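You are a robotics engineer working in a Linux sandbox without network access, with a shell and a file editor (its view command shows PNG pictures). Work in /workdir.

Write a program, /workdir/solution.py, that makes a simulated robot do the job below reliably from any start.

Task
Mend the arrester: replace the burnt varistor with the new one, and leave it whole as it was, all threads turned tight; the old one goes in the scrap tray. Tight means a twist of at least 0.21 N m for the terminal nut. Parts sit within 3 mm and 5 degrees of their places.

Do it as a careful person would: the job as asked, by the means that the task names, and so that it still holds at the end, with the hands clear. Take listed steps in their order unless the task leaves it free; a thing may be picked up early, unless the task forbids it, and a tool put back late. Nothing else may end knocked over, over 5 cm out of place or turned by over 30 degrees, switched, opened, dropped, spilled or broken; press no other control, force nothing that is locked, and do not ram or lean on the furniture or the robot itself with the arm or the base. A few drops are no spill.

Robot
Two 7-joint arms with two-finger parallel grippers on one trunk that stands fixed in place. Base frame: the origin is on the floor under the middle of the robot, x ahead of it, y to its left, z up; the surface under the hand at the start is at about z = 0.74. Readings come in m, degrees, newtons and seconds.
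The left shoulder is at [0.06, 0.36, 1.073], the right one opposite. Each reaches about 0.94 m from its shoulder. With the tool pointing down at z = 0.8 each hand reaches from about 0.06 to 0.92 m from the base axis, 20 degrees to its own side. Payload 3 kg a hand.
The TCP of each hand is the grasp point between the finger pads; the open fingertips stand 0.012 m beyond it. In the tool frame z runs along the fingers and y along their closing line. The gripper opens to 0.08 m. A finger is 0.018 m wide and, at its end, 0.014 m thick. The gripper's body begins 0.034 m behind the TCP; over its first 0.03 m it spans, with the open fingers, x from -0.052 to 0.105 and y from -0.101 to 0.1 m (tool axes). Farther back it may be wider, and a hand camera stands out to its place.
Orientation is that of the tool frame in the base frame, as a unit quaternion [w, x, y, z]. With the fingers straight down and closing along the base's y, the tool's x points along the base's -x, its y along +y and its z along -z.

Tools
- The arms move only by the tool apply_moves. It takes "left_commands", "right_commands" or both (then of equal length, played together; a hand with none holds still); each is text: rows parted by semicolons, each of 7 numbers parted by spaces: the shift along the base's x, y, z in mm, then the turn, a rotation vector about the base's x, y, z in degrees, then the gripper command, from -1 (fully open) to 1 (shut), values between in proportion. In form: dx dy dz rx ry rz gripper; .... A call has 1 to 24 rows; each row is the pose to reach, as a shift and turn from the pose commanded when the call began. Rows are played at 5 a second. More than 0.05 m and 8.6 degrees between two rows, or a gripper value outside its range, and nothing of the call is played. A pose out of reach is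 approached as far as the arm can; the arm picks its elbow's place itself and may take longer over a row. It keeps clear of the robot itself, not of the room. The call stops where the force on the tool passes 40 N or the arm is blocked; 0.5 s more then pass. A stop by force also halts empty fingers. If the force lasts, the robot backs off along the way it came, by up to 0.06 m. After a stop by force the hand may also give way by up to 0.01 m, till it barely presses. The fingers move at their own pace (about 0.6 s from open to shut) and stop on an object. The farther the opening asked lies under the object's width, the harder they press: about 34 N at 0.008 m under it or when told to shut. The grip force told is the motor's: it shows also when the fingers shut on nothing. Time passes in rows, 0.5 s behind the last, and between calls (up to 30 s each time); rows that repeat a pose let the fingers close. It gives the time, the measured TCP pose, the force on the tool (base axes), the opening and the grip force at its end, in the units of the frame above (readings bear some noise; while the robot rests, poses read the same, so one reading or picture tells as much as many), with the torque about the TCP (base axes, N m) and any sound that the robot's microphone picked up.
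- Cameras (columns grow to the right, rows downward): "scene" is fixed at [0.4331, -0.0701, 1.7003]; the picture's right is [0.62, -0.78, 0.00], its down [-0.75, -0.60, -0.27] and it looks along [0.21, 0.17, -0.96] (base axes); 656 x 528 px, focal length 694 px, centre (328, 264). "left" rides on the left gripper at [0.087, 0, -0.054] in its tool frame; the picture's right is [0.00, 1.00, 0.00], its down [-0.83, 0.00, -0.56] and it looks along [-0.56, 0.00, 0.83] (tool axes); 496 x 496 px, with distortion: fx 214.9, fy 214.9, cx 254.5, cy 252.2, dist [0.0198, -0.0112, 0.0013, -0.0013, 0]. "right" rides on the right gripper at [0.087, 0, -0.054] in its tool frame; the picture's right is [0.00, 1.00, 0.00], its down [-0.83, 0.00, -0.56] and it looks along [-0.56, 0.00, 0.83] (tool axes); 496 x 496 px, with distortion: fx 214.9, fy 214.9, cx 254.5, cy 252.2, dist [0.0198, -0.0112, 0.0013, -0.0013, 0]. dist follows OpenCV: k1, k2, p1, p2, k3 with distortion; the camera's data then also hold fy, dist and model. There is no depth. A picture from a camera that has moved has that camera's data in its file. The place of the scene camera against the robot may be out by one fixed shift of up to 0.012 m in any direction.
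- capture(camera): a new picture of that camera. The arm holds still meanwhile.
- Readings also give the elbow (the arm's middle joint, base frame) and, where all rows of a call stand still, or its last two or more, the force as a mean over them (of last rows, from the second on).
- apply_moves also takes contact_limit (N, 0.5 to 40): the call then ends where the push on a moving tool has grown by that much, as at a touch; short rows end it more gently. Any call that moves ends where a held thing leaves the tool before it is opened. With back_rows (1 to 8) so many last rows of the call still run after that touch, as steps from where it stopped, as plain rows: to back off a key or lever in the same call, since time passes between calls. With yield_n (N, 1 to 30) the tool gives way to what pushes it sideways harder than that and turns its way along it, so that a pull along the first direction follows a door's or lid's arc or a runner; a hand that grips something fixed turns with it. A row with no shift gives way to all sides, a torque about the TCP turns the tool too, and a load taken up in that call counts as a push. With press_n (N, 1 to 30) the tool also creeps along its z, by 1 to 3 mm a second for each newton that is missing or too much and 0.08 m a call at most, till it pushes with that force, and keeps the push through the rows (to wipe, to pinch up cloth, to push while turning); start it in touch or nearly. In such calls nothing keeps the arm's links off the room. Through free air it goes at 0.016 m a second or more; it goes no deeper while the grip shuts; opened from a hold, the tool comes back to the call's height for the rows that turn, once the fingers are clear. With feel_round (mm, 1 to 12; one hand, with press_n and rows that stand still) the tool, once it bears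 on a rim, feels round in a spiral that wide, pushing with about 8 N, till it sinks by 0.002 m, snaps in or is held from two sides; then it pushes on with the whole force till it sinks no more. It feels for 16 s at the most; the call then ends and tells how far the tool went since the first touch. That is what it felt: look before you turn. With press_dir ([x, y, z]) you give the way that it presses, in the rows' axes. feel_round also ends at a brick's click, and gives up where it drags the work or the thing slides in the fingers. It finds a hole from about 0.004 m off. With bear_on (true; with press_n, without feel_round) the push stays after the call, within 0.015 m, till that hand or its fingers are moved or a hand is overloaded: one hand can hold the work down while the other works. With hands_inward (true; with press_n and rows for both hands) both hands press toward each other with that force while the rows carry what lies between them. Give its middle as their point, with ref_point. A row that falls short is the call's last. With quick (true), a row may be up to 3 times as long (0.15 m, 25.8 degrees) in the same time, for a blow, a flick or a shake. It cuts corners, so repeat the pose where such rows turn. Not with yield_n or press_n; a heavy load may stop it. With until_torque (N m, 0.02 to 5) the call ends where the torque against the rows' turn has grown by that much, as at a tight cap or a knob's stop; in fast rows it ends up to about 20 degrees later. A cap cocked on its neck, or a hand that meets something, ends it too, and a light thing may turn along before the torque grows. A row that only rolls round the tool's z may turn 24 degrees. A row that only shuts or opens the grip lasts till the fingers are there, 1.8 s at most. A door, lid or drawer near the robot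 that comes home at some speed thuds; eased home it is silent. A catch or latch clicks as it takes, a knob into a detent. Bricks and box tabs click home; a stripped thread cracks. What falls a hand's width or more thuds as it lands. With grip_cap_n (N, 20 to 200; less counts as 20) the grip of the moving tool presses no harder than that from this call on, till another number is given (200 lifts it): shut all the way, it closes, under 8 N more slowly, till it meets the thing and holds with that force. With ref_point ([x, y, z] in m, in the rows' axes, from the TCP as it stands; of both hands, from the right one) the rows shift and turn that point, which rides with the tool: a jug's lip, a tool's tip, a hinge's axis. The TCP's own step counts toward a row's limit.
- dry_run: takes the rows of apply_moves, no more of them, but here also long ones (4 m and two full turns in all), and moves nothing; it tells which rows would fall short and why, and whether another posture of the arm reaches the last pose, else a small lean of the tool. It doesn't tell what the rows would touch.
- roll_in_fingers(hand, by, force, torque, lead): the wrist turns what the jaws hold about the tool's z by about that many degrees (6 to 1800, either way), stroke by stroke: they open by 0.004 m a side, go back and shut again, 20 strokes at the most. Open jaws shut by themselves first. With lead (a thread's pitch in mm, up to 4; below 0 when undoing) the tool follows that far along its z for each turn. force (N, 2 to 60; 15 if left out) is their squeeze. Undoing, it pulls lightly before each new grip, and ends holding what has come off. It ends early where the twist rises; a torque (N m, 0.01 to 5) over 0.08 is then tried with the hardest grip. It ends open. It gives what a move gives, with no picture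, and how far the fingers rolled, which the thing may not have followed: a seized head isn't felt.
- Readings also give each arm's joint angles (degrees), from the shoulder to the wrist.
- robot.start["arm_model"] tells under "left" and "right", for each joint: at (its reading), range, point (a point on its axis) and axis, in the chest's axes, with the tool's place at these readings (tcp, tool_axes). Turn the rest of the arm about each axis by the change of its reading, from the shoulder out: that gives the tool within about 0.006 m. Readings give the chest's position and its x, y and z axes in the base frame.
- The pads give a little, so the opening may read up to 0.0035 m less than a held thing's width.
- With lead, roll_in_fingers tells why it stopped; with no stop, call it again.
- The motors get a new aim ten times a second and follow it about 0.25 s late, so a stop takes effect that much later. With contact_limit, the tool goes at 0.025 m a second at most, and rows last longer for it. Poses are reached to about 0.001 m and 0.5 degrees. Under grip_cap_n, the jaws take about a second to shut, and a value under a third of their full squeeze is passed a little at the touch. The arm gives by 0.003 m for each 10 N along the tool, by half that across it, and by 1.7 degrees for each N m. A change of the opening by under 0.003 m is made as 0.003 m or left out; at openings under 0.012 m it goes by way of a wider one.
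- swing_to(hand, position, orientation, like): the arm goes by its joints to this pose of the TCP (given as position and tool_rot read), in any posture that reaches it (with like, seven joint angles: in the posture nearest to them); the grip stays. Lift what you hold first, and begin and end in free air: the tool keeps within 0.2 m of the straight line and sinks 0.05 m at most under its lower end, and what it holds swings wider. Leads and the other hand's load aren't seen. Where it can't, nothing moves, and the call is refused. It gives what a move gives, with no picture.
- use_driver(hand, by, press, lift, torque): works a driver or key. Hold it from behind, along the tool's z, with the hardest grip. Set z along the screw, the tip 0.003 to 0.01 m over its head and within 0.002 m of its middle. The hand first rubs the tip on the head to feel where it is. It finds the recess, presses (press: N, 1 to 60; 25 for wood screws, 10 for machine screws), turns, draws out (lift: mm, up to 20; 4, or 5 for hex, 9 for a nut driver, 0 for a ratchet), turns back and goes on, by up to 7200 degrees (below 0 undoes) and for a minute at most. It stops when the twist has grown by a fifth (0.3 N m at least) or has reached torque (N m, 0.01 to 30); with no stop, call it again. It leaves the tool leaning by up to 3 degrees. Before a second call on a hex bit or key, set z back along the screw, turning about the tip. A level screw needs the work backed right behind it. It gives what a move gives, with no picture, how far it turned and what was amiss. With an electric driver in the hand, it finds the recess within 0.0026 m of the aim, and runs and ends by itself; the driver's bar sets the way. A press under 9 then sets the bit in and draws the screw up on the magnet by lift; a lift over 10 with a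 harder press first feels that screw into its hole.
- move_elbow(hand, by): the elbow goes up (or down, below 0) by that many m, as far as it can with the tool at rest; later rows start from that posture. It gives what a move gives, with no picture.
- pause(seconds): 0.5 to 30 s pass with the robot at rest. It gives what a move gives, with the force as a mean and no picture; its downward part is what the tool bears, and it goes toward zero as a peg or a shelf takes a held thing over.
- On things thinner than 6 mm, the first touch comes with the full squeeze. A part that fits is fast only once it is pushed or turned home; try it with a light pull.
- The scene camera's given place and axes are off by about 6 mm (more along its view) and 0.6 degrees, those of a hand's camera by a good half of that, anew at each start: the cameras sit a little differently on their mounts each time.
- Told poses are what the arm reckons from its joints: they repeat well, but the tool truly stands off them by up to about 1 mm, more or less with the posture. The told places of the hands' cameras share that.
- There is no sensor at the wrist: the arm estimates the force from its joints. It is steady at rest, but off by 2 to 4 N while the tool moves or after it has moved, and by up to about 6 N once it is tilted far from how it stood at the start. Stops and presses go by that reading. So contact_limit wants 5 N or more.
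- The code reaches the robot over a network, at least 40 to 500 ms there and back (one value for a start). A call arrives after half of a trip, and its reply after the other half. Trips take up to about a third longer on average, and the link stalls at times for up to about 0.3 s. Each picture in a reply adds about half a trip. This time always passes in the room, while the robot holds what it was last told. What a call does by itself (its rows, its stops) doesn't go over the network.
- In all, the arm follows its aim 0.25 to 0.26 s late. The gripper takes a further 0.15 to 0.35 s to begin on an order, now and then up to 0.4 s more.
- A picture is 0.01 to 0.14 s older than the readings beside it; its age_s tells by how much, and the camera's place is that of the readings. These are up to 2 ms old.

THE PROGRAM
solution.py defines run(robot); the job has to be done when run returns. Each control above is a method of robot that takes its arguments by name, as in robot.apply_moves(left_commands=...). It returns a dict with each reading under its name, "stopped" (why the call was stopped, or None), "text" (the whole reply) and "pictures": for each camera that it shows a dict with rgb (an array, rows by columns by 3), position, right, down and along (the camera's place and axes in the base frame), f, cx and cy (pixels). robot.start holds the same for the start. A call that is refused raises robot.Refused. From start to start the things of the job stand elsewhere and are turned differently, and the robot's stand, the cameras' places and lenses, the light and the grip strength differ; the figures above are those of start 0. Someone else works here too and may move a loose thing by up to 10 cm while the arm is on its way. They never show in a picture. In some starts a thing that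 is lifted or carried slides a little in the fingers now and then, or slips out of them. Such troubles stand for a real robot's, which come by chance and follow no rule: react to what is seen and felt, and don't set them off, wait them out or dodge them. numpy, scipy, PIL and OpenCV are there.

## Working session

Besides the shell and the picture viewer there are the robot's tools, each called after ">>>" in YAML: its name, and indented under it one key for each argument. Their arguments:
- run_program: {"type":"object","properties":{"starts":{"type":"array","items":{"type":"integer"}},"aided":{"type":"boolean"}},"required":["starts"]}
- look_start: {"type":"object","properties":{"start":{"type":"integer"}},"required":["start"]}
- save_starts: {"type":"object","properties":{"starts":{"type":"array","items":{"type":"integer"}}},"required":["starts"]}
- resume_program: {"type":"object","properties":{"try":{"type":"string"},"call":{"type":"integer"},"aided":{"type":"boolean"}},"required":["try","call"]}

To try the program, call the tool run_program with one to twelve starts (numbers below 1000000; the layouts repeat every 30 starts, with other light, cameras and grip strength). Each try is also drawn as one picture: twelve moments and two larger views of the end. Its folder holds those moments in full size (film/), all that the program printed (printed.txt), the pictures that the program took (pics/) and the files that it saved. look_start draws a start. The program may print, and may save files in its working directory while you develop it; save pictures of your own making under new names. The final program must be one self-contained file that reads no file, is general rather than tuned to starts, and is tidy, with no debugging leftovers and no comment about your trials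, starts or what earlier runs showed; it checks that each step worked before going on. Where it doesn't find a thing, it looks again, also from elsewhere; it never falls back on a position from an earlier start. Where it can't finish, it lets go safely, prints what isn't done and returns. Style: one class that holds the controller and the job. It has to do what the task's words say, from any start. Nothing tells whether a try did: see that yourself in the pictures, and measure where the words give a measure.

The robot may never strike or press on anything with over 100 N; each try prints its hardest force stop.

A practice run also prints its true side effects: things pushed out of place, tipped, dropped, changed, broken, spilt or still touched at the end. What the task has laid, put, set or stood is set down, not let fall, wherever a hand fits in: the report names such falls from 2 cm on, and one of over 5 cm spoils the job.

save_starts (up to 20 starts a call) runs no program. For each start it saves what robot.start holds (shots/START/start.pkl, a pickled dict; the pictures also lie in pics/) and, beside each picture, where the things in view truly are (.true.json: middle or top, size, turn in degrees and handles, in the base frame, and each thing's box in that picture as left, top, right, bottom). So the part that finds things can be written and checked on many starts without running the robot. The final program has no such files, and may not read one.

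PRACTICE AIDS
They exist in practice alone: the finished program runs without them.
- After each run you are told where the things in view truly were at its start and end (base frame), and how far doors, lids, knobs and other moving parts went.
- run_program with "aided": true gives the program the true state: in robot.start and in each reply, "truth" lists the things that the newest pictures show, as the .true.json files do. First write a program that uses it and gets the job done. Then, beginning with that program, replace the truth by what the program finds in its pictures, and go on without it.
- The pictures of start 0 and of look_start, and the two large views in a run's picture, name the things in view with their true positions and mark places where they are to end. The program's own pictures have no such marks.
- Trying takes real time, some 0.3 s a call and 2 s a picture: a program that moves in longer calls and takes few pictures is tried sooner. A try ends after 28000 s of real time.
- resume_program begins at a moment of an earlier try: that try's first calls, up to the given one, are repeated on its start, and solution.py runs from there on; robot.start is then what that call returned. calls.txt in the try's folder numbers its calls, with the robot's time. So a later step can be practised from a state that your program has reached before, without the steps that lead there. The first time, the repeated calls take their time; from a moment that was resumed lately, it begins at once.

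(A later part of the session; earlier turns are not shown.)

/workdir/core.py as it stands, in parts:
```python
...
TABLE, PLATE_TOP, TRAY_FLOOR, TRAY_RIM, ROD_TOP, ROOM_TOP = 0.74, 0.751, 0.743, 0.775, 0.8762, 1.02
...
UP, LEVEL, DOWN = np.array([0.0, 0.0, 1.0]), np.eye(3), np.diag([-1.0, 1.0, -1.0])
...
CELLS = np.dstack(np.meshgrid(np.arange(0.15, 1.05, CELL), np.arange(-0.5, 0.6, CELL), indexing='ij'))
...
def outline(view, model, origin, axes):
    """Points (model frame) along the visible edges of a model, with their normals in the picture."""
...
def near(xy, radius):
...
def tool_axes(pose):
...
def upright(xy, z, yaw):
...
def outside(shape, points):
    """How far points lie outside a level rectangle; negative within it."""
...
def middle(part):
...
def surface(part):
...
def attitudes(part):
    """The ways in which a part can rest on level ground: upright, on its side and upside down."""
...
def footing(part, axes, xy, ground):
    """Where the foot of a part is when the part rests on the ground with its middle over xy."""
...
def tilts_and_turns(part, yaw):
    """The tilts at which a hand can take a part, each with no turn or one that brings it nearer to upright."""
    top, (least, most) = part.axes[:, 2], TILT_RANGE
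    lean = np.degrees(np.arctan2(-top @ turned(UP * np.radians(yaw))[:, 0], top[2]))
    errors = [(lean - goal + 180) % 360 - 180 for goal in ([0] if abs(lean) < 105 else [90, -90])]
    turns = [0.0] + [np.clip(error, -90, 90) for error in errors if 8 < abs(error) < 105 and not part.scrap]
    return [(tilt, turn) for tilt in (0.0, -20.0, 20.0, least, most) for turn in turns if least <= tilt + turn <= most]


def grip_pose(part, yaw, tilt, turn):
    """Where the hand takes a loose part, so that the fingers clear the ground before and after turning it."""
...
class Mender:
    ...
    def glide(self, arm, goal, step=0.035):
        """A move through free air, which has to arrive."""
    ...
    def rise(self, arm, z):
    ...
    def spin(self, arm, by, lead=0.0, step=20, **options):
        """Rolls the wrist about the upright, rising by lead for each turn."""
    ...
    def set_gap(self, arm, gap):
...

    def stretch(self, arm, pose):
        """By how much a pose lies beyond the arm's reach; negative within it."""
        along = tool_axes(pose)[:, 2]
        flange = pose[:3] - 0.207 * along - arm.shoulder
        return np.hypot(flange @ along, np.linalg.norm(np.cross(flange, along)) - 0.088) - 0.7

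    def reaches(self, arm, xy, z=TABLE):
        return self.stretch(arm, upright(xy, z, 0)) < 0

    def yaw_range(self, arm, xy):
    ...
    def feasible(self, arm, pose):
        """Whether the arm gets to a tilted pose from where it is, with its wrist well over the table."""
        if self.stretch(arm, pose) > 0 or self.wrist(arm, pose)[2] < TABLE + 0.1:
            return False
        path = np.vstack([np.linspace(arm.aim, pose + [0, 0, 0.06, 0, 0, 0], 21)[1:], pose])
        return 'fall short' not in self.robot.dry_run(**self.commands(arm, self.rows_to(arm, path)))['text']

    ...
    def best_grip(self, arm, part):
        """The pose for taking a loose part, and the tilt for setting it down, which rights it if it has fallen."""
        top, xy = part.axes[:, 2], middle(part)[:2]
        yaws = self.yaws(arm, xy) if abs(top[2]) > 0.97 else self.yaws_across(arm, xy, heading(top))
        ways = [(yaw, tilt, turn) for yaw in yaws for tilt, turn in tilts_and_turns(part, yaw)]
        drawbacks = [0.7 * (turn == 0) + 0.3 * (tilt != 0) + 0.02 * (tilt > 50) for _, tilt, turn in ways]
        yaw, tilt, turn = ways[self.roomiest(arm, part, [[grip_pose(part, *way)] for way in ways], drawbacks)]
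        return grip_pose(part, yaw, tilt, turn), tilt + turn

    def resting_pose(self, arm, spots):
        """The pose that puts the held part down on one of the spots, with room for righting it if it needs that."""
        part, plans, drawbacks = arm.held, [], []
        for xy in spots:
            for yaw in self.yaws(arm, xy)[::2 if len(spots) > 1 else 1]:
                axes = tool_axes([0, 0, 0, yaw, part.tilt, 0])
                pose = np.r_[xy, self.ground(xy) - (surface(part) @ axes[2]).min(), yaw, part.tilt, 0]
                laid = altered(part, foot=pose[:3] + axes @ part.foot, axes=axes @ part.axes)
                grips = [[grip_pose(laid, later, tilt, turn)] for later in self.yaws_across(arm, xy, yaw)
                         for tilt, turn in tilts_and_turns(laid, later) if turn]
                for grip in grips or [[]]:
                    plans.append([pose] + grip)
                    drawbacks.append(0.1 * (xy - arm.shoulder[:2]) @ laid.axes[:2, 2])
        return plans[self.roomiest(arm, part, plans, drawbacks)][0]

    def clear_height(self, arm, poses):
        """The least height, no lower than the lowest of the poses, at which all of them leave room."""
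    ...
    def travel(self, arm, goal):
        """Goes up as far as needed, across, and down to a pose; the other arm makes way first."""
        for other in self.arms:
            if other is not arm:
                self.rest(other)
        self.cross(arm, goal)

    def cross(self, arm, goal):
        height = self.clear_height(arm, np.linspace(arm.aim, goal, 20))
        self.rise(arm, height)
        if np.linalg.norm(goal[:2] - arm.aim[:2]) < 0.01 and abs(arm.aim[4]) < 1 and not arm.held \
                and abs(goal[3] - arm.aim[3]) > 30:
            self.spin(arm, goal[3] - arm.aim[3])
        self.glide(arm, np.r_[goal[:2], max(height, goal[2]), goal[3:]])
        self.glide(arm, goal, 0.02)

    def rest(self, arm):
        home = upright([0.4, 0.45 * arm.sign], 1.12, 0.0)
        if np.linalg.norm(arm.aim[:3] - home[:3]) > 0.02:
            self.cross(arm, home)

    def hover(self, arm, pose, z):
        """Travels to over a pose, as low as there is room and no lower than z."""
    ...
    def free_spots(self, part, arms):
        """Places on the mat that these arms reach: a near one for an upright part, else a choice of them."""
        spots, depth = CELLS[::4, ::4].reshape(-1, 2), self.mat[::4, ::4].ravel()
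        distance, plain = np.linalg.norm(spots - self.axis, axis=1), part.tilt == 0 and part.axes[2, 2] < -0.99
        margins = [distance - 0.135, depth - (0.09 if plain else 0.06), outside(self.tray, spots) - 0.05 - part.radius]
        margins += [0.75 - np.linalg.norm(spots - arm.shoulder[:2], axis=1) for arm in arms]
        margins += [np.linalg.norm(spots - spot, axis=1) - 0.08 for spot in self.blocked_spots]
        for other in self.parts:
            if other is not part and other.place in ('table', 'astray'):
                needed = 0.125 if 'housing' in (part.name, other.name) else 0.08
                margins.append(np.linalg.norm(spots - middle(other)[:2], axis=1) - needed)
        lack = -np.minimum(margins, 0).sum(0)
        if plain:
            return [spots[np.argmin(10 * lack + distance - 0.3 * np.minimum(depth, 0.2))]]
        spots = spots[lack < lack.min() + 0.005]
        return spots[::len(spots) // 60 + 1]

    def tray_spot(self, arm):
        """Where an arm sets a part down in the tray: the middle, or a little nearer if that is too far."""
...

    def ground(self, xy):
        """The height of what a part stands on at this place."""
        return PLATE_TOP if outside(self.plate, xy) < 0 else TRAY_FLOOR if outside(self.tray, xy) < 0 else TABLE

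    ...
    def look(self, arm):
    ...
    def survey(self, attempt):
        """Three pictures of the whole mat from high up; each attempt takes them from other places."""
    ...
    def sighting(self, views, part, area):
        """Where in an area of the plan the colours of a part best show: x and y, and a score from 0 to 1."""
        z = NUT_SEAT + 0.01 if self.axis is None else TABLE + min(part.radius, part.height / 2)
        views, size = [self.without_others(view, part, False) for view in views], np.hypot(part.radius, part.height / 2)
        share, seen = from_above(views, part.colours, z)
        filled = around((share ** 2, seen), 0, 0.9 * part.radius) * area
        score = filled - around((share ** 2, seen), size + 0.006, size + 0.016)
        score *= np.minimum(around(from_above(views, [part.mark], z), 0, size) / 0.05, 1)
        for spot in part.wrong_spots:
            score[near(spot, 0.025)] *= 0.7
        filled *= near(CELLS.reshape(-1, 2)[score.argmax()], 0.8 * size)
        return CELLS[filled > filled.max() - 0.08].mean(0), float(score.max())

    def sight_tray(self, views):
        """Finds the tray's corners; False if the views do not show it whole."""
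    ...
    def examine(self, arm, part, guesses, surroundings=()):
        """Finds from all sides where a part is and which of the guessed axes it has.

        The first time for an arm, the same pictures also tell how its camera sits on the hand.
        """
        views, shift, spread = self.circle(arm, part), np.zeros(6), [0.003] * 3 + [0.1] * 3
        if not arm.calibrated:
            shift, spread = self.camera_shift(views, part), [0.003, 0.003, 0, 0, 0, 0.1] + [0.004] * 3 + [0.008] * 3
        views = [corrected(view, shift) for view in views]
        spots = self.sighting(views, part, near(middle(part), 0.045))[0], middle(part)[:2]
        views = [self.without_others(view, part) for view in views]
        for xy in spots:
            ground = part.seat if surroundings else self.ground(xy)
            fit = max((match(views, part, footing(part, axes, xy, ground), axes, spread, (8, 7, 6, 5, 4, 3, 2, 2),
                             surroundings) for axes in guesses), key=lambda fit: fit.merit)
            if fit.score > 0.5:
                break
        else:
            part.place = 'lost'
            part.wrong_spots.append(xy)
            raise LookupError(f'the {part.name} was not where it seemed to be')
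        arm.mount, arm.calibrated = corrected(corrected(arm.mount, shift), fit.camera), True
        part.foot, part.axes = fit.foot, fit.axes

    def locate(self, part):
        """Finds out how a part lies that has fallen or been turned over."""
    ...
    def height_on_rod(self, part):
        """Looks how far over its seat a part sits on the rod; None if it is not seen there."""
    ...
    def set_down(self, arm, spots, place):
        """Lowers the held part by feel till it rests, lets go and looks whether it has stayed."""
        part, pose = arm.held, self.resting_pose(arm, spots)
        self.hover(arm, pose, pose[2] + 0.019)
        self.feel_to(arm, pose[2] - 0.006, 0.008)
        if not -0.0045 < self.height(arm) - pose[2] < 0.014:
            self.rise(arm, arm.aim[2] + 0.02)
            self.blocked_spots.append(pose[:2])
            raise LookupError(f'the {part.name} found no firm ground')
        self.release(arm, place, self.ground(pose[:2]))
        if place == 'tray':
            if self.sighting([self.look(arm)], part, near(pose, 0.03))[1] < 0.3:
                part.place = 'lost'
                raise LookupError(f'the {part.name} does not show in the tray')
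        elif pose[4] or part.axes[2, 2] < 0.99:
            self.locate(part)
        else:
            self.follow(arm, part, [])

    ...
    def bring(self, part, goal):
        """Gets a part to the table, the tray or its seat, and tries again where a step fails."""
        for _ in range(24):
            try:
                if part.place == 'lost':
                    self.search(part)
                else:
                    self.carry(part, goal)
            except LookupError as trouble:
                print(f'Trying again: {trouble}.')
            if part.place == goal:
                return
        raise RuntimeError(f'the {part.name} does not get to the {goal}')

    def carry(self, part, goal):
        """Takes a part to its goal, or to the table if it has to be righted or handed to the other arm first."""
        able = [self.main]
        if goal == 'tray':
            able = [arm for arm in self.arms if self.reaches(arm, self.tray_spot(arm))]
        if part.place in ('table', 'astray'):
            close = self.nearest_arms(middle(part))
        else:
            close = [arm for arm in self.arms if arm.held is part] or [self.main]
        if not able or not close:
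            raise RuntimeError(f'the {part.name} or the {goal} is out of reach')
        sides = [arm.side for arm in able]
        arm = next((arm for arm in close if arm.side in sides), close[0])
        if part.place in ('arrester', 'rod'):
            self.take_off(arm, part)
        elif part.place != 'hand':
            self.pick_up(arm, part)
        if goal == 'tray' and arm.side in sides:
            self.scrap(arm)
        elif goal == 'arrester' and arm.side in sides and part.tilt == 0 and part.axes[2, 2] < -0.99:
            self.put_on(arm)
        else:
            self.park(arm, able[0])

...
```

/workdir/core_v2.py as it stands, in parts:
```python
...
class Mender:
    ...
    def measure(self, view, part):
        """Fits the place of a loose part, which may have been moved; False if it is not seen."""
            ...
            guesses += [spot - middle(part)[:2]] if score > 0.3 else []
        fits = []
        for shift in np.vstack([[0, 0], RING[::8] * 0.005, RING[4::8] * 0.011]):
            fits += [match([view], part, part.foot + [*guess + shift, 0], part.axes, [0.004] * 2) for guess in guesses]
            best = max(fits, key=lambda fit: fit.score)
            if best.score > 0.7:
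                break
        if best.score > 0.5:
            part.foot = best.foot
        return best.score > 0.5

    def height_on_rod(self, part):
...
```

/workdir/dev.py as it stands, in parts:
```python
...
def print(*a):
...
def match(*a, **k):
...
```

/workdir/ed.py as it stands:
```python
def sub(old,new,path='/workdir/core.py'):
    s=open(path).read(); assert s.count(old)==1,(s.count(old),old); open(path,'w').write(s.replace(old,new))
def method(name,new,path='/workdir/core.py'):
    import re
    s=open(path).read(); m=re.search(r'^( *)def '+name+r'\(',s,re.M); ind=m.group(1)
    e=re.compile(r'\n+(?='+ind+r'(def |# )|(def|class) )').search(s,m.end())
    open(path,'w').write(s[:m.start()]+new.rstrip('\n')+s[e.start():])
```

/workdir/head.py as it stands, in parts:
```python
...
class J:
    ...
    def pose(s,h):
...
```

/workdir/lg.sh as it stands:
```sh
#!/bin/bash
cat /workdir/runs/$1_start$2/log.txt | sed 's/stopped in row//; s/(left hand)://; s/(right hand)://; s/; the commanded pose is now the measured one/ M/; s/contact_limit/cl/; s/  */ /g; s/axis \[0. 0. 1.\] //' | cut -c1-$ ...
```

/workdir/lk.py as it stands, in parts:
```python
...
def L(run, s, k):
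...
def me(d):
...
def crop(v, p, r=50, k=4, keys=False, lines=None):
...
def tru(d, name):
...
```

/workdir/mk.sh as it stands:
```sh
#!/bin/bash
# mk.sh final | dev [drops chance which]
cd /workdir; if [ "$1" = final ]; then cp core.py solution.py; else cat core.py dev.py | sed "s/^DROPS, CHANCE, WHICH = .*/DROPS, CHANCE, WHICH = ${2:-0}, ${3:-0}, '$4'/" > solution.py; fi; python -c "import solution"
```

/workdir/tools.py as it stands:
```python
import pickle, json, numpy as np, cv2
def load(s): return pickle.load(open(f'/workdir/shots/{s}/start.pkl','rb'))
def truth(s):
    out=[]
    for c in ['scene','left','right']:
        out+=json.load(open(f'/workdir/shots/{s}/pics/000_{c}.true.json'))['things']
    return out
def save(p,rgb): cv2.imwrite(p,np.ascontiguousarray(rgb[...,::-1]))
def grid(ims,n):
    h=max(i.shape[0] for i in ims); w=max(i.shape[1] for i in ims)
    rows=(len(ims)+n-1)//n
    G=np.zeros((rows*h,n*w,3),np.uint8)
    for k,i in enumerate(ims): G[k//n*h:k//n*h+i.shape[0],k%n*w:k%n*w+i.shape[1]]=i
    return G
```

View /workdir/v/a.png

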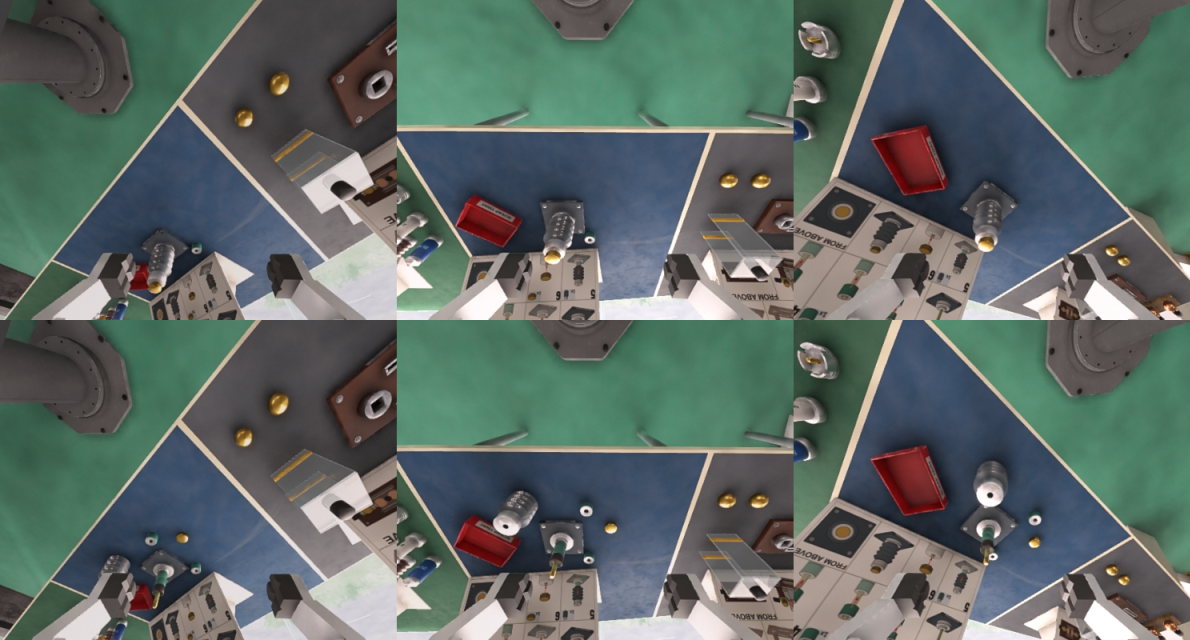

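```bash
cd /workdir && python - <<'E'
from ed import *
method('stretch','''    def stretch(self, arm, pose):
        """By how much a pose is too far from the shoulder or too near to it; negative within reach."""
        along = tool_axes(pose)[:, 2]
        flange = pose[:3] - 0.207 * along - arm.shoulder
        distance = np.hypot(flange @ along, np.linalg.norm(np.cross(flange, along)) - 0.088)
        return max(distance - 0.7, 0.22 - distance)
''')
sub("""        return self.stretch(arm, upright(xy, z, 0)) < 0
""","""        return max(self.stretch(arm, upright(xy, height, 0)) for height in (z, ROD_TOP)) < 0
""")
sub("""        margins += [0.75 - np.linalg.norm(spots - arm.shoulder[:2], axis=1) for arm in arms]
""","""        margins += [0.2 - np.abs(np.linalg.norm(spots - arm.shoulder[:2], axis=1) - 0.55) for arm in arms]
""")
sub('''    def ground(self, xy):''','''    def tray_arms(self):
        return [arm for arm in self.arms if self.reaches(arm, self.tray_spot(arm))]

    def ground(self, xy):''')
sub("""        able = [self.main]
        if goal == 'tray':
            able = [arm for arm in self.arms if self.reaches(arm, self.tray_spot(arm))]
""","""        able = self.tray_arms() if goal == 'tray' else [self.main]
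""")
sub("""        if place == 'tray':
            if self.sighting([self.look(arm)], part, near(pose, 0.03))[1] < 0.3:
                part.place = 'lost'
                raise LookupError(f'the {part.name} does not show in the tray')
""","""        if place == 'tray':
            self.find_in_tray(arm, part)
""")
method('search','''    def find_in_tray(self, arm, part):
        """Makes sure from close by that a part lies in the tray."""
        low, high = self.yaw_range(arm, self.tray.centre)
        for yaw in np.clip(arm.aim[3], low, high), (low + high) / 2 + 90, (low + high) / 2 - 90:
            self.hover(arm, upright(self.tray_spot(arm), 0, yaw), TABLE + 0.1)
            spot, score = self.sighting([self.look(arm)], part, outside(self.tray, CELLS) < -0.012)
            if score > 0.5:
                part.place, part.foot = 'tray', np.r_[spot, TRAY_FLOOR]
                return
        self.miss(part, 'does not show in the tray')

    def miss(self, part, how):
        part.place = 'lost'
        part.wrong_spots.append(middle(part))
        raise LookupError(f'the {part.name} {how}')

    def search(self, part):
        """Finds a lost part: on the rod, by what has changed since the first survey, or by its colours alone."""
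        for arm in self.arms:
            self.set_gap(arm, 0.08)
        if part.seat and np.linalg.norm(part.foot[:2] - self.axis) < 0.03:
            lift = self.height_on_rod(part)
            if lift is not None:
                part.foot, part.axes = np.r_[self.axis, part.seat + lift], LEVEL
                part.place = 'arrester' if lift < 0.002 and part is not self.nut else 'rod'
                return
        within_reach = np.any([near(arm.shoulder, 0.77) for arm in self.arms], axis=0)
        for attempt in range(3 if len(part.wrong_spots) < 5 else 0):
            views, area = self.survey(self.first_survey + attempt), (self.mat > 0) & ~near(self.axis, 0.07)
            self.sight_tray(views)
            if attempt == 0:
                views = list(map(news, views, self.first_views))
                area = (self.mat > 0) | (self.room < 0) & (self.room > -0.12)
            spot, score = self.sighting(views, part, area & within_reach)
            if score > 0.35:
                part.place, part.foot, part.axes = 'astray', np.r_[spot, self.ground(spot)], LEVEL
                if part.scrap and outside(self.tray, spot) < -0.005 and self.tray_arms():
                    return self.find_in_tray(self.tray_arms()[0], part)
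                return self.locate(part)
        raise RuntimeError(f'the {part.name} is nowhere to be seen')
''')
sub("""            part.place = 'lost'
            part.wrong_spots.append(xy)
            raise LookupError(f'the {part.name} was not where it seemed to be')
""","""            self.miss(part, 'was not where it seemed to be')
""")
sub("""        part.foot, part.axes = fit.foot, fit.axes
""","""        part.foot, part.axes, part.wrong_spots = fit.foot, fit.axes, []
""")
sub("""                print(f'Trying again: {trouble}.')
            if part.place == goal:""","""                print(f'Trying again: {trouble}.')
                part.place = 'lost' if part.place == 'astray' else part.place
            if part.place == goal:""")
sub("score[near(spot, 0.025)] *= 0.7","score[near(spot, 0.03)] *= 0.7")
E
grep -n "def set_down" -A22 core.py | tail -10; ./mk.sh dev 1 0.7 housing
```

```text
956-            self.locate(part)
957-        else:
958-            self.follow(arm, part, [])
959-
960-    def park(self, arm, *others):
961-        self.set_down(arm, self.free_spots(arm.held, [arm, *others]), 'table')
962-
963-    def scrap(self, arm):
964-        for lift in 0.15, 0.22:
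965-            self.hover(arm, self.resting_pose(arm, [self.tray_spot(arm)]), TABLE + lift)
```

>>> run_program:
  starts: [0,6,12]
  aided: true

```text
start 0: the program ran to its end; ended at 589 s after 334 calls; force stops 0; side effects: none; picture: runs/024_start0/film.png
truly, at the start (base frame, m): varistor middle [0.677, 0.212, 0.751], turned 163.0 degrees; arrester housing middle [0.7, 0.08, 0.815], turned -90.0 degrees; terminal nut middle [0.7, 0.08, 0.876], turned -90.0 degrees; scrap tray top [0.679, -0.126, 0.743], turned -114.0 degrees; tail resistor middle [0.705, -0.32, 0.787], turned -75.0 degrees; blue capacitor middle [0.79, -0.32, 0.787], turned -102.0 degrees; connecting cup middle [0.62, -0.32, 0.757], turned -98.0 degrees; scrap tray middle [0.679, -0.126, 0.757], turned -114.0 degrees; support insulator middle [0.79, -0.4, 0.787], turned -82.0 degrees; connecting cup middle [0.62, -0.4, 0.757], turned -70.0 degrees; connecting cup middle [0.705, -0.4, 0.757], turned -105.0 degrees; yellow capacitor middle [0.79, -0.48, 0.787], turned -95.0 degrees; connecting cup middle [0.62, -0.48, 0.757], turned -90.0 degrees; connecting cup middle [0.705, -0.48, 0.757], turned -80.0 degrees
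truly, at the end (base frame, m): arrester housing middle [0.7, 0.079, 0.815], turned -96.0 degrees; terminal nut middle [0.7, 0.08, 0.876], turned 126.0 degrees; burnt varistor middle [0.677, -0.121, 0.754], turned 41.0 degrees; scrap tray top [0.679, -0.126, 0.743], turned -114.0 degrees; dome nut middle [0.58, 0.48, 0.752], turned -90.0 degrees; dome nut middle [0.58, 0.555, 0.752], turned -90.0 degrees; connecting cup middle [0.62, -0.48, 0.757], turned -90.0 degrees; connecting cup middle [0.62, -0.4, 0.757], turned -70.0 degrees; spark guard middle [0.72, 0.515, 0.824], turned -90.0 degrees; connecting cup middle [0.62, -0.32, 0.757], turned -98.0 degrees
The arrester is mended.

start 6: the program ran to its end; ended at 751 s after 470 calls; force stops 0; side effects: none; picture: runs/024_start6/film.png
truly, at the start (base frame, m): varistor middle [0.471, 0.041, 0.751], turned -76.0 degrees; arrester housing middle [0.55, 0.03, 0.815], turned -90.0 degrees; terminal nut middle [0.55, 0.03, 0.876], turned -90.0 degrees; scrap tray top [0.593, -0.141, 0.743], turned -99.0 degrees; blue capacitor middle [0.64, -0.37, 0.787], turned -102.0 degrees; tail resistor middle [0.555, -0.37, 0.787], turned -75.0 degrees; spark guard middle [0.57, 0.465, 0.824], turned -90.0 degrees; support insulator middle [0.64, -0.45, 0.787], turned -82.0 degrees; scrap tray middle [0.593, -0.141, 0.757], turned -99.0 degrees; leaflet middle [0.782, -0.039, 0.873], turned -86.0 degrees; connecting cup middle [0.47, -0.37, 0.757], turned -98.0 degrees; connecting cup middle [0.555, -0.45, 0.757], turned -105.0 degrees; yellow capacitor middle [0.64, -0.53, 0.787], turned -95.0 degrees; connecting cup middle [0.47, -0.45, 0.757], turned -70.0 degrees; dome nut middle [0.43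, 0.43, 0.752], turned -90.0 degrees; connecting cup middle [0.555, -0.53, 0.757], turned -80.0 degrees
truly, at the end (base frame, m): arrester housing middle [0.55, 0.029, 0.815], turned 174.0 degrees; terminal nut middle [0.55, 0.03, 0.876], turned 102.0 degrees; burnt varistor middle [0.599, -0.137, 0.754], turned -80.0 degrees; scrap tray top [0.593, -0.141, 0.743], turned -99.0 degrees; spark guard middle [0.57, 0.465, 0.824], turned -90.0 degrees; dome nut middle [0.43, 0.43, 0.752], turned -90.0 degrees; dome nut middle [0.43, 0.505, 0.752], turned -90.0 degrees; connecting cup middle [0.47, -0.45, 0.757], turned -70.0 degrees; tail resistor middle [0.555, -0.37, 0.787], turned -75.0 degrees; connecting cup middle [0.47, -0.37, 0.757], turned -98.0 degrees; connecting cup middle [0.47, -0.53, 0.757], turned -90.0 degrees; connecting cup middle [0.555, -0.45, 0.757], turned -105.0 degrees; connecting cup middle [0.555, -0.53, 0.757], turned -80.0 degrees; support insulator middle [0.64, -0.45, 0.787], turned -82.0 degrees; blue capacitor middle [0.64, -0.37, 0.787], turned -102.0 degrees; yellow capacitor middle [0.64, -0.53, 0.787], turned -95.0 degrees
The arrester is mended.

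start 12: the program ran to its end; ended at 515 s after 283 calls; force stops 0; side effects: none; picture: runs/024_start12/film.png
truly, at the start (base frame, m): varistor middle [0.598, 0.093, 0.751], turned -71.0 degrees; arrester housing middle [0.7, 0.03, 0.815], turned -90.0 degrees; terminal nut middle [0.7, 0.03, 0.876], turned -90.0 degrees; scrap tray top [0.669, -0.147, 0.743], turned -92.0 degrees; scrap tray middle [0.669, -0.147, 0.757], turned -92.0 degrees; tail resistor middle [0.705, -0.37, 0.787], turned -75.0 degrees; blue capacitor middle [0.79, -0.37, 0.787], turned -102.0 degrees; connecting cup middle [0.62, -0.37, 0.757], turned -98.0 degrees; support insulator middle [0.79, -0.45, 0.787], turned -82.0 degrees; connecting cup middle [0.62, -0.45, 0.757], turned -70.0 degrees; connecting cup middle [0.705, -0.45, 0.757], turned -105.0 degrees; spark guard middle [0.72, 0.465, 0.824], turned -90.0 degrees; yellow capacitor middle [0.79, -0.53, 0.787], turned -95.0 degrees; connecting cup middle [0.62, -0.53, 0.757], turned -90.0 degrees; connecting cup middle [0.705, -0.53, 0.757], turned -80.0 degrees; dome nut middle [0.58, 0.43, 0.752], turned -90.0 degrees
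truly, at the end (base frame, m): varistor middle [0.7, 0.03, 0.783], turned -90.0 degrees; varistor middle [0.7, 0.03, 0.805], turned -90.0 degrees; varistor middle [0.598, 0.093, 0.751], turned -71.0 degrees; varistor middle [0.7, 0.03, 0.849], turned -90.0 degrees; arrester housing middle [0.573, -0.135, 0.78], turned 146.0 degrees; terminal nut middle [0.661, 0.16, 0.749], turned -171.0 degrees; burnt varistor middle [0.7, 0.03, 0.827], turned -90.0 degrees; scrap tray top [0.675, -0.148, 0.743], turned -93.0 degrees; dome nut middle [0.58, 0.43, 0.752], turned -90.0 degrees; dome nut middle [0.58, 0.505, 0.752], turned -90.0 degrees; connecting cup middle [0.62, -0.45, 0.757], turned -70.0 degrees; spark guard middle [0.72, 0.465, 0.824], turned -90.0 degrees; connecting cup middle [0.62, -0.37, 0.757], turned -98.0 degrees; connecting cup middle [0.62, -0.53, 0.757], turned -90.0 degrees
Giving up: the housing is nowhere to be seen. Not done: open the arrester, scrap the burnt varistor, fit the new varistor, close the arrester, tighten the nut.
```

```bash
cd /workdir && cp core.py core_v3.py; for s in 0 6 12; do echo "=== $s"; ./lg.sh 024 $s 160 | sed -n '/DROP/,$p' | grep -E "DROP|Trying|SLID|M$|examine#.[0-9]|sighting#.[0-9]|grip .*(35|55|20)\. 0\.\]|rest at .*(3.|5.)\. 0\.\]|GLIDE|Giving" | head -16; done
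```

```text
=== 0
[84 158s] DROP housing [605. 11. 860. -9. -40. 0.]
Trying again: the housing slipped out of the fingers.
[95 173s] sighting#11 housing [ 0.58 -0.03] 0.95 err [ -2.9 -1.7 -23. ] tilt 90 yaw -63
[106 185s] examine#15 left housing [585.6 -32.1 771.7] [('89/-153', 0.59, 152), ('91/16', 0.28, -188)] err [-0.4 -0.1 -1.3] tilt 90 yaw -63
[108 190s] grip [ 548. -51. 772. -153. 55. 0.] then -34 room 40.0
[113 202s] rest at [ 540. 280. 834. -153. -34. 0.] room 61.0
[132 234s] examine#19 left housing [541.7 280.9 791. ] [('0/-6', 0.72, 313), ('177/101', 0.27, -238)] err [-0.3 -0.1 -0. ] tilt 0 yaw -96
[177 314s] examine#26 right burnt varistor [570.2 89.6 751. ] [('0/139', 0.71, 144)] err [0.2 0.6 0. ] tilt 0 yaw -50
[196 342s] sighting#30 burnt varistor [ 0.67 -0.11] 0.92 err [-4.3 6.8 -4. ] tilt 0 yaw 41
=== 6
[84 148s] DROP housing [480. -75. 860. -79. 38. 0.]
Trying again: the housing slipped out of the fingers.
[95 162s] sighting#11 housing [ 0.48 -0.09] 0.96 err [ 2. -1.3 -23. ] tilt 90 yaw -169
[106 172s] examine#15 left housing [480.7 -86.6 772.2] [('90/-79', 0.61, 167), ('86/115', 0.33, -126)] err [-0.3 -0.6 -0.8] tilt 90 yaw -169
[131 220s] examine#19 left housing [ 425.2 -185.2 771.9] [('89/141', 0.58, 165), ('88/-39', 0.32, -175)] err [-0.8 -0.2 -1.1] tilt 90 yaw 51
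[155 258s] examine#23 left housing [ 423.7 -186.7 772.3] [('89/141', 0.59, 184), ('89/-39', 0.31, -185)] err [-1.3 0.3 -0.7] tilt 90 yaw 51
[179 297s] examine#27 left housing [ 428.7 -180.5 771.4] [('89/143', 0.59, 183), ('94/-40', 0.31, -188)] err [-0.3 0.5 -0.6] tilt 90 yaw -127
[207 339s] examine#31 left housing [ 413.5 -195.4 771.7] [('90/124', 0.62, 217), ('90/-58', 0.3, -200)] err [-0.5 0.6 -0.3] tilt 90 yaw -146
[236 378s] examine#35 left housing [ 431.2 -172.5 770.9] [('88/163', 0.59, 173), ('93/-20', 0.3, -193)] err [-0.8 -0.5 -1.1] tilt 90 yaw -106
[239 383s] grip [ 391. -160. 772. -197. 55. 0.] then -33 room 87.0
[244 395s] rest at [ 400. 240. 834. -197. -33. 0.] room 62.0
[263 425s] examine#39 left housing [403.6 239.7 791.1] [('0/-14', 0.79, 374), ('179/116', 0.31, -177)] err [-0.4 -0.3 0.1] tilt 0 yaw 175
[297 481s] sighting#43 burnt varistor [ 0.61 -0.13] 0.94 err [ 7.7 2.6 -4. ] tilt 0 yaw -80
[299 482s] grip [478. 39. 759. 1. -20. 0.] then -20 room 4.0
[328 516s] examine#49 left new varistor [ 391.5 -150.2 750.5] [('1/26', 0.87, 224), ('93/109', 0.46, 4)] err [-0.5 -0.2 -0.5] tilt 0 yaw -76
=== 12
[85 166s] DROP housing [576. 239. 850. -92. -37. 0.]
Trying again: the housing slipped out of the fingers.
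[96 180s] sighting#11 housing [0.59 0.26] 0.99 err [ 1.7 4.7 -23. ] tilt 90 yaw -6
[107 194s] examine#15 left housing [584.1 254.7 772.2] [('89/84', 0.58, 153), ('92/-94', 0.32, -150)] err [ 0.1 0.7 -0.8] tilt 90 yaw -6
[109 199s] grip [589. 297. 773. -96. 20. 0.] then 20 room 25.0
Trying again: the fingers met something over the housing.
[121 221s] sighting#18 housing [0.58 0.26] 0.99 err [ 2. 1.2 -22. ] tilt 90 yaw -6
[132 234s] examine#22 left housing [583.3 254.7 771.2] [('88/84', 0.56, 125), ('92/-95', 0.32, -154)] err [ 0.3 0.7 -0.8] tilt 90 yaw -6
[134 239s] grip [588. 297. 772. -96. 20. 0.] then 20 room 25.0
Trying again: the fingers met something over the housing.
[146 262s] sighting#25 housing [0.58 0.25] 0.99 err [ 1.8 -1.9 -22. ] tilt 90 yaw -6
[157 276s] examine#29 left housing [583.3 255.1 771. ] [('88/84', 0.52, 78), ('92/-97', 0.3, -174)] err [ 0.3 1.1 -1. ] tilt 90 yaw -6
[159 281s] grip [588. 297. 772. -96. 20. 0.] then 20 room 24.0
Trying again: the fingers met something over the housing.
[171 303s] sighting#32 housing [0.58 0.26] 0.99 err [ 1.9 2.3 -22. ] tilt 90 yaw -6
[182 317s] examine#36 left housing [583. 254.8 771.2] [('89/83', 0.56, 124), ('92/-96', 0.31, -161)] err [-0. 0.8 -0.8] tilt 90 yaw -6
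```

```bash
cd /workdir && ./lg.sh 024 6 150 | sed -n '/examine#15/,/examine#35/p' | grep -v "== carry\|touch; line"; ./lg.sh 024 12 150 | tail -14 | grep -v "== carry\|touch; line"
```

```text
[106 172s] examine#15 left housing [480.7 -86.6 772.2] [('90/-79', 0.61, 167), ('86/115', 0.33, -126)] err [-0.3 -0.6 -0.8] tilt 90 yaw -169
[107 177s] grip [ 489. -128. 772. -79. 0. 0.] then 0 room 9.0
[110 188s] grasp left housing [ 488.9 -128.3 772.4 -78.9 -0. -0. ] gap 0.046 N 38.3
[112 189s] rest at [ 390. -160. 773. -219. 0. 0.] room 52.0
[131 220s] examine#19 left housing [ 425.2 -185.2 771.9] [('89/141', 0.58, 165), ('88/-39', 0.32, -175)] err [-0.8 -0.2 -1.1] tilt 90 yaw 51
[133 224s] grip [ 392. -158. 773. -219. 0. 0.] then 0 room 52.0
[136 232s] grasp left housing [ 392.3 -158.1 772.8 -219.5 0. 0. ] gap 0.0464 N 38.1
[138 233s] rest at [ 390. -160. 775. -220. 0. 0.] room 54.0
[155 258s] examine#23 left housing [ 423.7 -186.7 772.3] [('89/141', 0.59, 184), ('89/-39', 0.31, -185)] err [-1.3 0.3 -0.7] tilt 90 yaw 51
[157 263s] grip [ 391. -160. 773. -219. 0. 0.] then 0 room 52.0
[160 271s] grasp left housing [ 390.7 -160. 773.1 -218.9 0.1 0.1] gap 0.0464 N 37.9
[162 272s] rest at [ 390. -160. 775. -219. 0. 0.] room 54.0
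[179 297s] examine#27 left housing [ 428.7 -180.5 771.4] [('89/143', 0.59, 183), ('94/-40', 0.31, -188)] err [-0.3 0.5 -0.6] tilt 90 yaw -127
[181 302s] grip [ 395. -155. 772. -217. 0. 0.] then 0 room 51.0
[184 310s] grasp left housing [ 394.5 -155.2 772. -216.8 0.1 -0. ] gap 0.046 N 38.0
[188 311s] rest at [ 390. -160. 774. -237. 0. 0.] room 55.0
[207 339s] examine#31 left housing [ 413.5 -195.4 771.7] [('90/124', 0.62, 217), ('90/-58', 0.3, -200)] err [-0.5 0.6 -0.3] tilt 90 yaw -146
[209 343s] grip [ 390. -160. 772. -236. 0. 0.] then 0 room 54.0
[212 351s] grasp left housing [ 389.7 -160.1 772. -236.1 0. -0. ] gap 0.046 N 38.2
[219 352s] rest at [ 390. -160. 774. -196. 0. 0.] room 53.0
[236 378s] examine#35 left housing [ 431.2 -172.5 770.9] [('88/163', 0.59, 173), ('93/-20', 0.3, -193)] err [-0.8 -0.5 -1.1] tilt 90 yaw -106
Trying again: the housing was not where it seemed to be.
[216 396s] sighting#43 housing [ 0.55 -0.13] 0.78 err [-22. 1.2 -30. ] tilt 110 yaw 146
[227 408s] examine#47 left housing [ 551. -133.8 791.5] [('103/169', 0.46, 13), ('85/-20', 0.31, -148)] err [-22. 1.2 11.5] tilt 110 yaw 146
Trying again: the housing was not where it seemed to be.
[234 426s] sighting#50 housing [ 0.55 -0.13] 0.55 err [-19.7 1.7 -30. ] tilt 110 yaw 146
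[245 438s] examine#54 left housing [ 553.3 -133.3 791.5] [('101/175', 0.43, -26), ('82/-1', 0.33, -125)] err [-19.7 1.7 11.5] tilt 110 yaw 146
Trying again: the housing was not where it seemed to be.
[252 457s] sighting#57 housing [ 0.56 -0.14] 0.5 err [ -9. -1.1 -30. ] tilt 110 yaw 146
[263 470s] examine#61 left housing [ 564. -136.1 791.5] [('102/171', 0.47, 24), ('88/2', 0.31, -153)] err [-9. -1.1 11.5] tilt 110 yaw 146
Trying again: the housing was not where it seemed to be.
[270 488s] sighting#64 housing [ 0.56 -0.14] 0.49 err [ -8.7 -0.6 -30. ] tilt 110 yaw 146
[281 501s] examine#68 left housing [ 564.3 -135.6 791.5] [('102/171', 0.47, 25), ('88/1', 0.28, -189)] err [-8.7 -0.6 11.5] tilt 110 yaw 146
Trying again: the housing was not where it seemed to be.
Giving up: the housing is nowhere to be seen. Not done: open the arrester, scrap the burnt varistor, fit the new varistor, close the arrester, tighten
```

```bash
cd /workdir && ./lg.sh 024 12 170 | sed -n '/examine#36/,/sighting#43/p' | grep -v "== carry"; python - <<'E'
from lk import *
d=L('024',12,36); v=d['v']; m=me(d); p=m.housing
T=tru(d,'arrester housing')[0]; print(T)
f=max((match([L('024',12,k)['v'] for k in range(33,37)],p,footing(p,a,np.array(T['centre'][:2]),TABLE),a,[.003]*3+[.1]*3,(8,7,6,5,4,3,2,2)) for a in attitudes(p)[4:7]),key=lambda f:f.merit)
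ims=[]
for k in (33,34,35,36):
    v=L('024',12,k)['v']; pts,_=outline(v,p.model,f.foot,f.axes); ims.append(crop(v,np.array(T['centre']),110,2.2,lines=pts@f.axes.T+f.foot))
save('v/a.png',grid(ims,2))
E
```

```text
[182 317s] examine#36 left housing [583. 254.8 771.2] [('89/83', 0.56, 124), ('92/-96', 0.31, -161)] err [-0. 0.8 -0.8] tilt 90 yaw -6
[183 321s] grip [588. 297. 772. 83. 0. 0.] then 0 room 31.0
[187 337s] grasp left housing [587.8 297.1 772.1 83.3 -0. 0. ] gap 0.046 N 35.9
[189 338s] rest at [ 530. -130. 775. -187. 0. 0.] room 45.0
[194 355s] play {'cl': 7} [ 530.3 -130.1 775.1 -186.8 0.7 -0. ] F [-0.7, -0.7, -3.4] gap 0.046 20 touch; line
[194 355s] SLID housing [42.3 -0.4 -0.4] -> [42.1 -0.1 -9.4] tilt 104 at [ 530. -130. 775. 173. 1. -0.]
[209 376s] examine#40 left housing [ 572.2 -134.8 773.9] [('99/177', 0.36, -120), ('87/-19', 0.28, -221)] err [-0.8 0.2 -6.1] tilt 110 yaw 146
Trying again: the housing was not where it seemed to be.
[216 396s] sighting#43 housing [ 0.55 -0.13] 0.78 err [-22. 1.2 -30. ] tilt 110 yaw 146
{'name': 'arrester housing', 'centre': [0.583, 0.254, 0.772], 'size': [0.066, 0.066, 0.103], 'yaw': -6.0, 'tilt': 90, 'foot_top_z': [0.734, 0.811]}
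```

View /workdir/v/a.png

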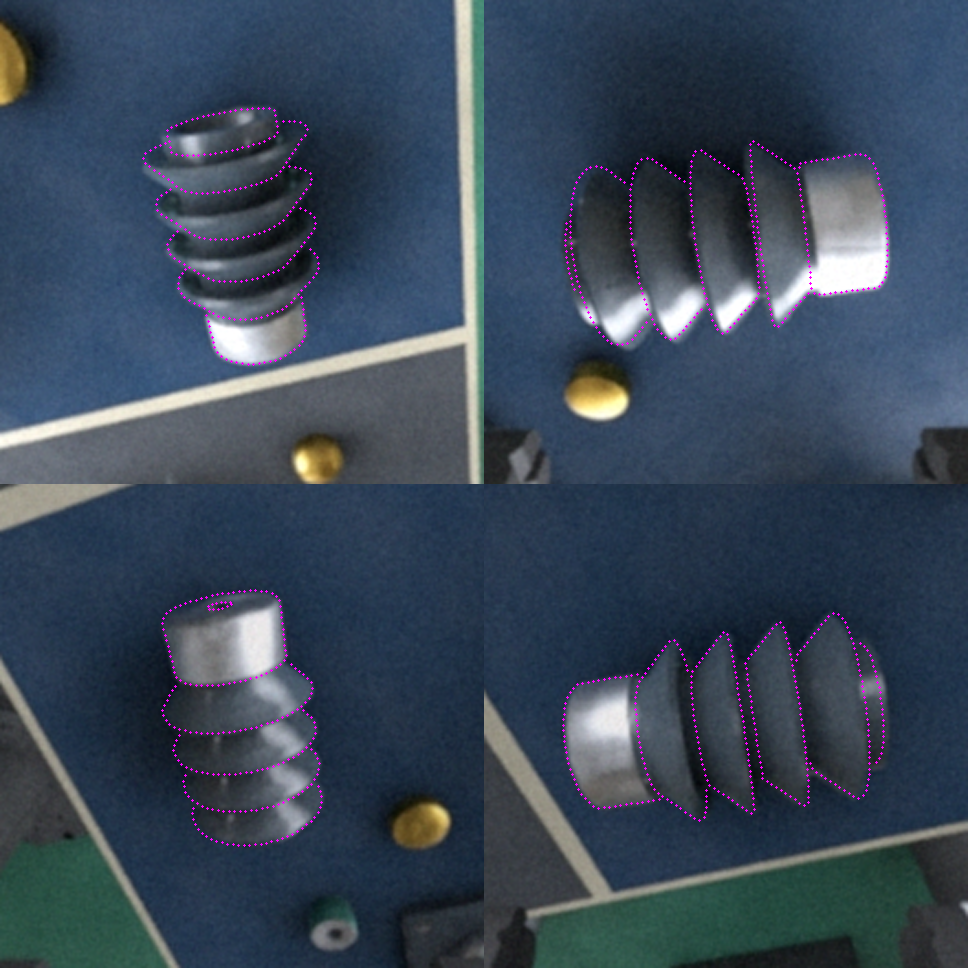

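```bash
cd /workdir && python - <<'E'
from ed import *
method('cross','''    def cross(self, arm, goal):
        """Goes up as far as needed, across with the hand upright, and down to a pose."""
        corners = [arm.aim, upright(arm.aim, *arm.aim[2:4]), upright(goal, *goal[2:4]), goal]
        height = self.clear_height(arm, np.vstack([np.linspace(*leg, 20) for leg in zip(corners, corners[1:])]))
        self.rise(arm, height)
        if abs(arm.aim[4]) > 2:
            self.glide(arm, upright(arm.aim, *arm.aim[2:4]))
        if np.linalg.norm(goal[:2] - arm.aim[:2]) < 0.01 and abs(goal[3] - arm.aim[3]) > 30 and not arm.held:
            self.spin(arm, goal[3] - arm.aim[3])
        for corner in corners[2:4 if goal[4] else 3]:
            self.glide(arm, np.r_[corner[:2], max(height, goal[2]), corner[3:]])
        self.glide(arm, goal, 0.02)
''')
sub('''        """Goes up as far as needed, across, and down to a pose; the other arm makes way first."""''','''        """Goes to a pose after the other arm has made way."""''')
sub("""        path = np.vstack([np.linspace(arm.aim, pose + [0, 0, 0.06, 0, 0, 0], 21)[1:], pose])
""","""        over, tilted = upright(pose, pose[2] + 0.06, pose[3]), pose + [0, 0, 0.06, 0, 0, 0]
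        path = np.vstack([np.linspace(arm.aim, over, 14)[1:-1], np.linspace(over, tilted, 8), pose])
""")
sub("""                pose = np.r_[xy, self.ground(xy) - (surface(part) @ axes[2]).min(), yaw, part.tilt, 0]
""","""                z = self.ground(xy) - (surface(part) @ axes[2]).min()
                pose = np.r_[xy - axes[:2] @ middle(part), z, yaw, part.tilt, 0]
""")
sub("""    return [(tilt, turn) for tilt in (0.0, -20.0, 20.0, least, most) for turn in turns if least <= tilt + turn <= most]
""","""    tilts = [tilt for tilt in (0.0, -20.0, 20.0, least, most) if part.hold < 0.03 or abs(lean + tilt) < 100]
    return [(tilt, turn) for tilt in tilts for turn in turns if least <= tilt + turn <= most]
""")
sub("""        drawbacks = [0.7 * (turn == 0)""","""        if not ways:
            raise RuntimeError(f'the fingers cannot take the {part.name} as it lies')
        drawbacks = [0.7 * (turn == 0)""")
sub("""        return grip_pose(part, yaw, tilt, turn), tilt + turn
""","""        if turn == 0 and top[2] < 0.99:
            self.blocked_spots.append(xy)
        return grip_pose(part, yaw, tilt, turn), tilt + turn
""")
sub("""        for xy in spots:
            ground = part.seat if surroundings else self.ground(xy)
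            fit = max((match(views, part, footing(part, axes, xy, ground), axes, spread, (8, 7, 6, 5, 4, 3, 2, 2),
                             surroundings) for axes in guesses), key=lambda fit: fit.merit)
            if fit.score > 0.5:
                break
        else:
""","""        fits = []
        for xy in spots:
            ground = part.seat if surroundings else self.ground(xy)
            fits += [match(views, part, footing(part, axes, xy, ground), axes, spread, (8, 7, 6, 5, 4, 3, 2, 2),
                           surroundings) for axes in guesses]
            fit = max(fits, key=lambda fit: fit.merit)
            if fit.score > 0.55:
                break
        if fit.score < (0.43 if arm.calibrated else 0.5):
""")
E
./mk.sh dev 0 0 none; cp core.py core_v3.py
```

```text
(no output)
```

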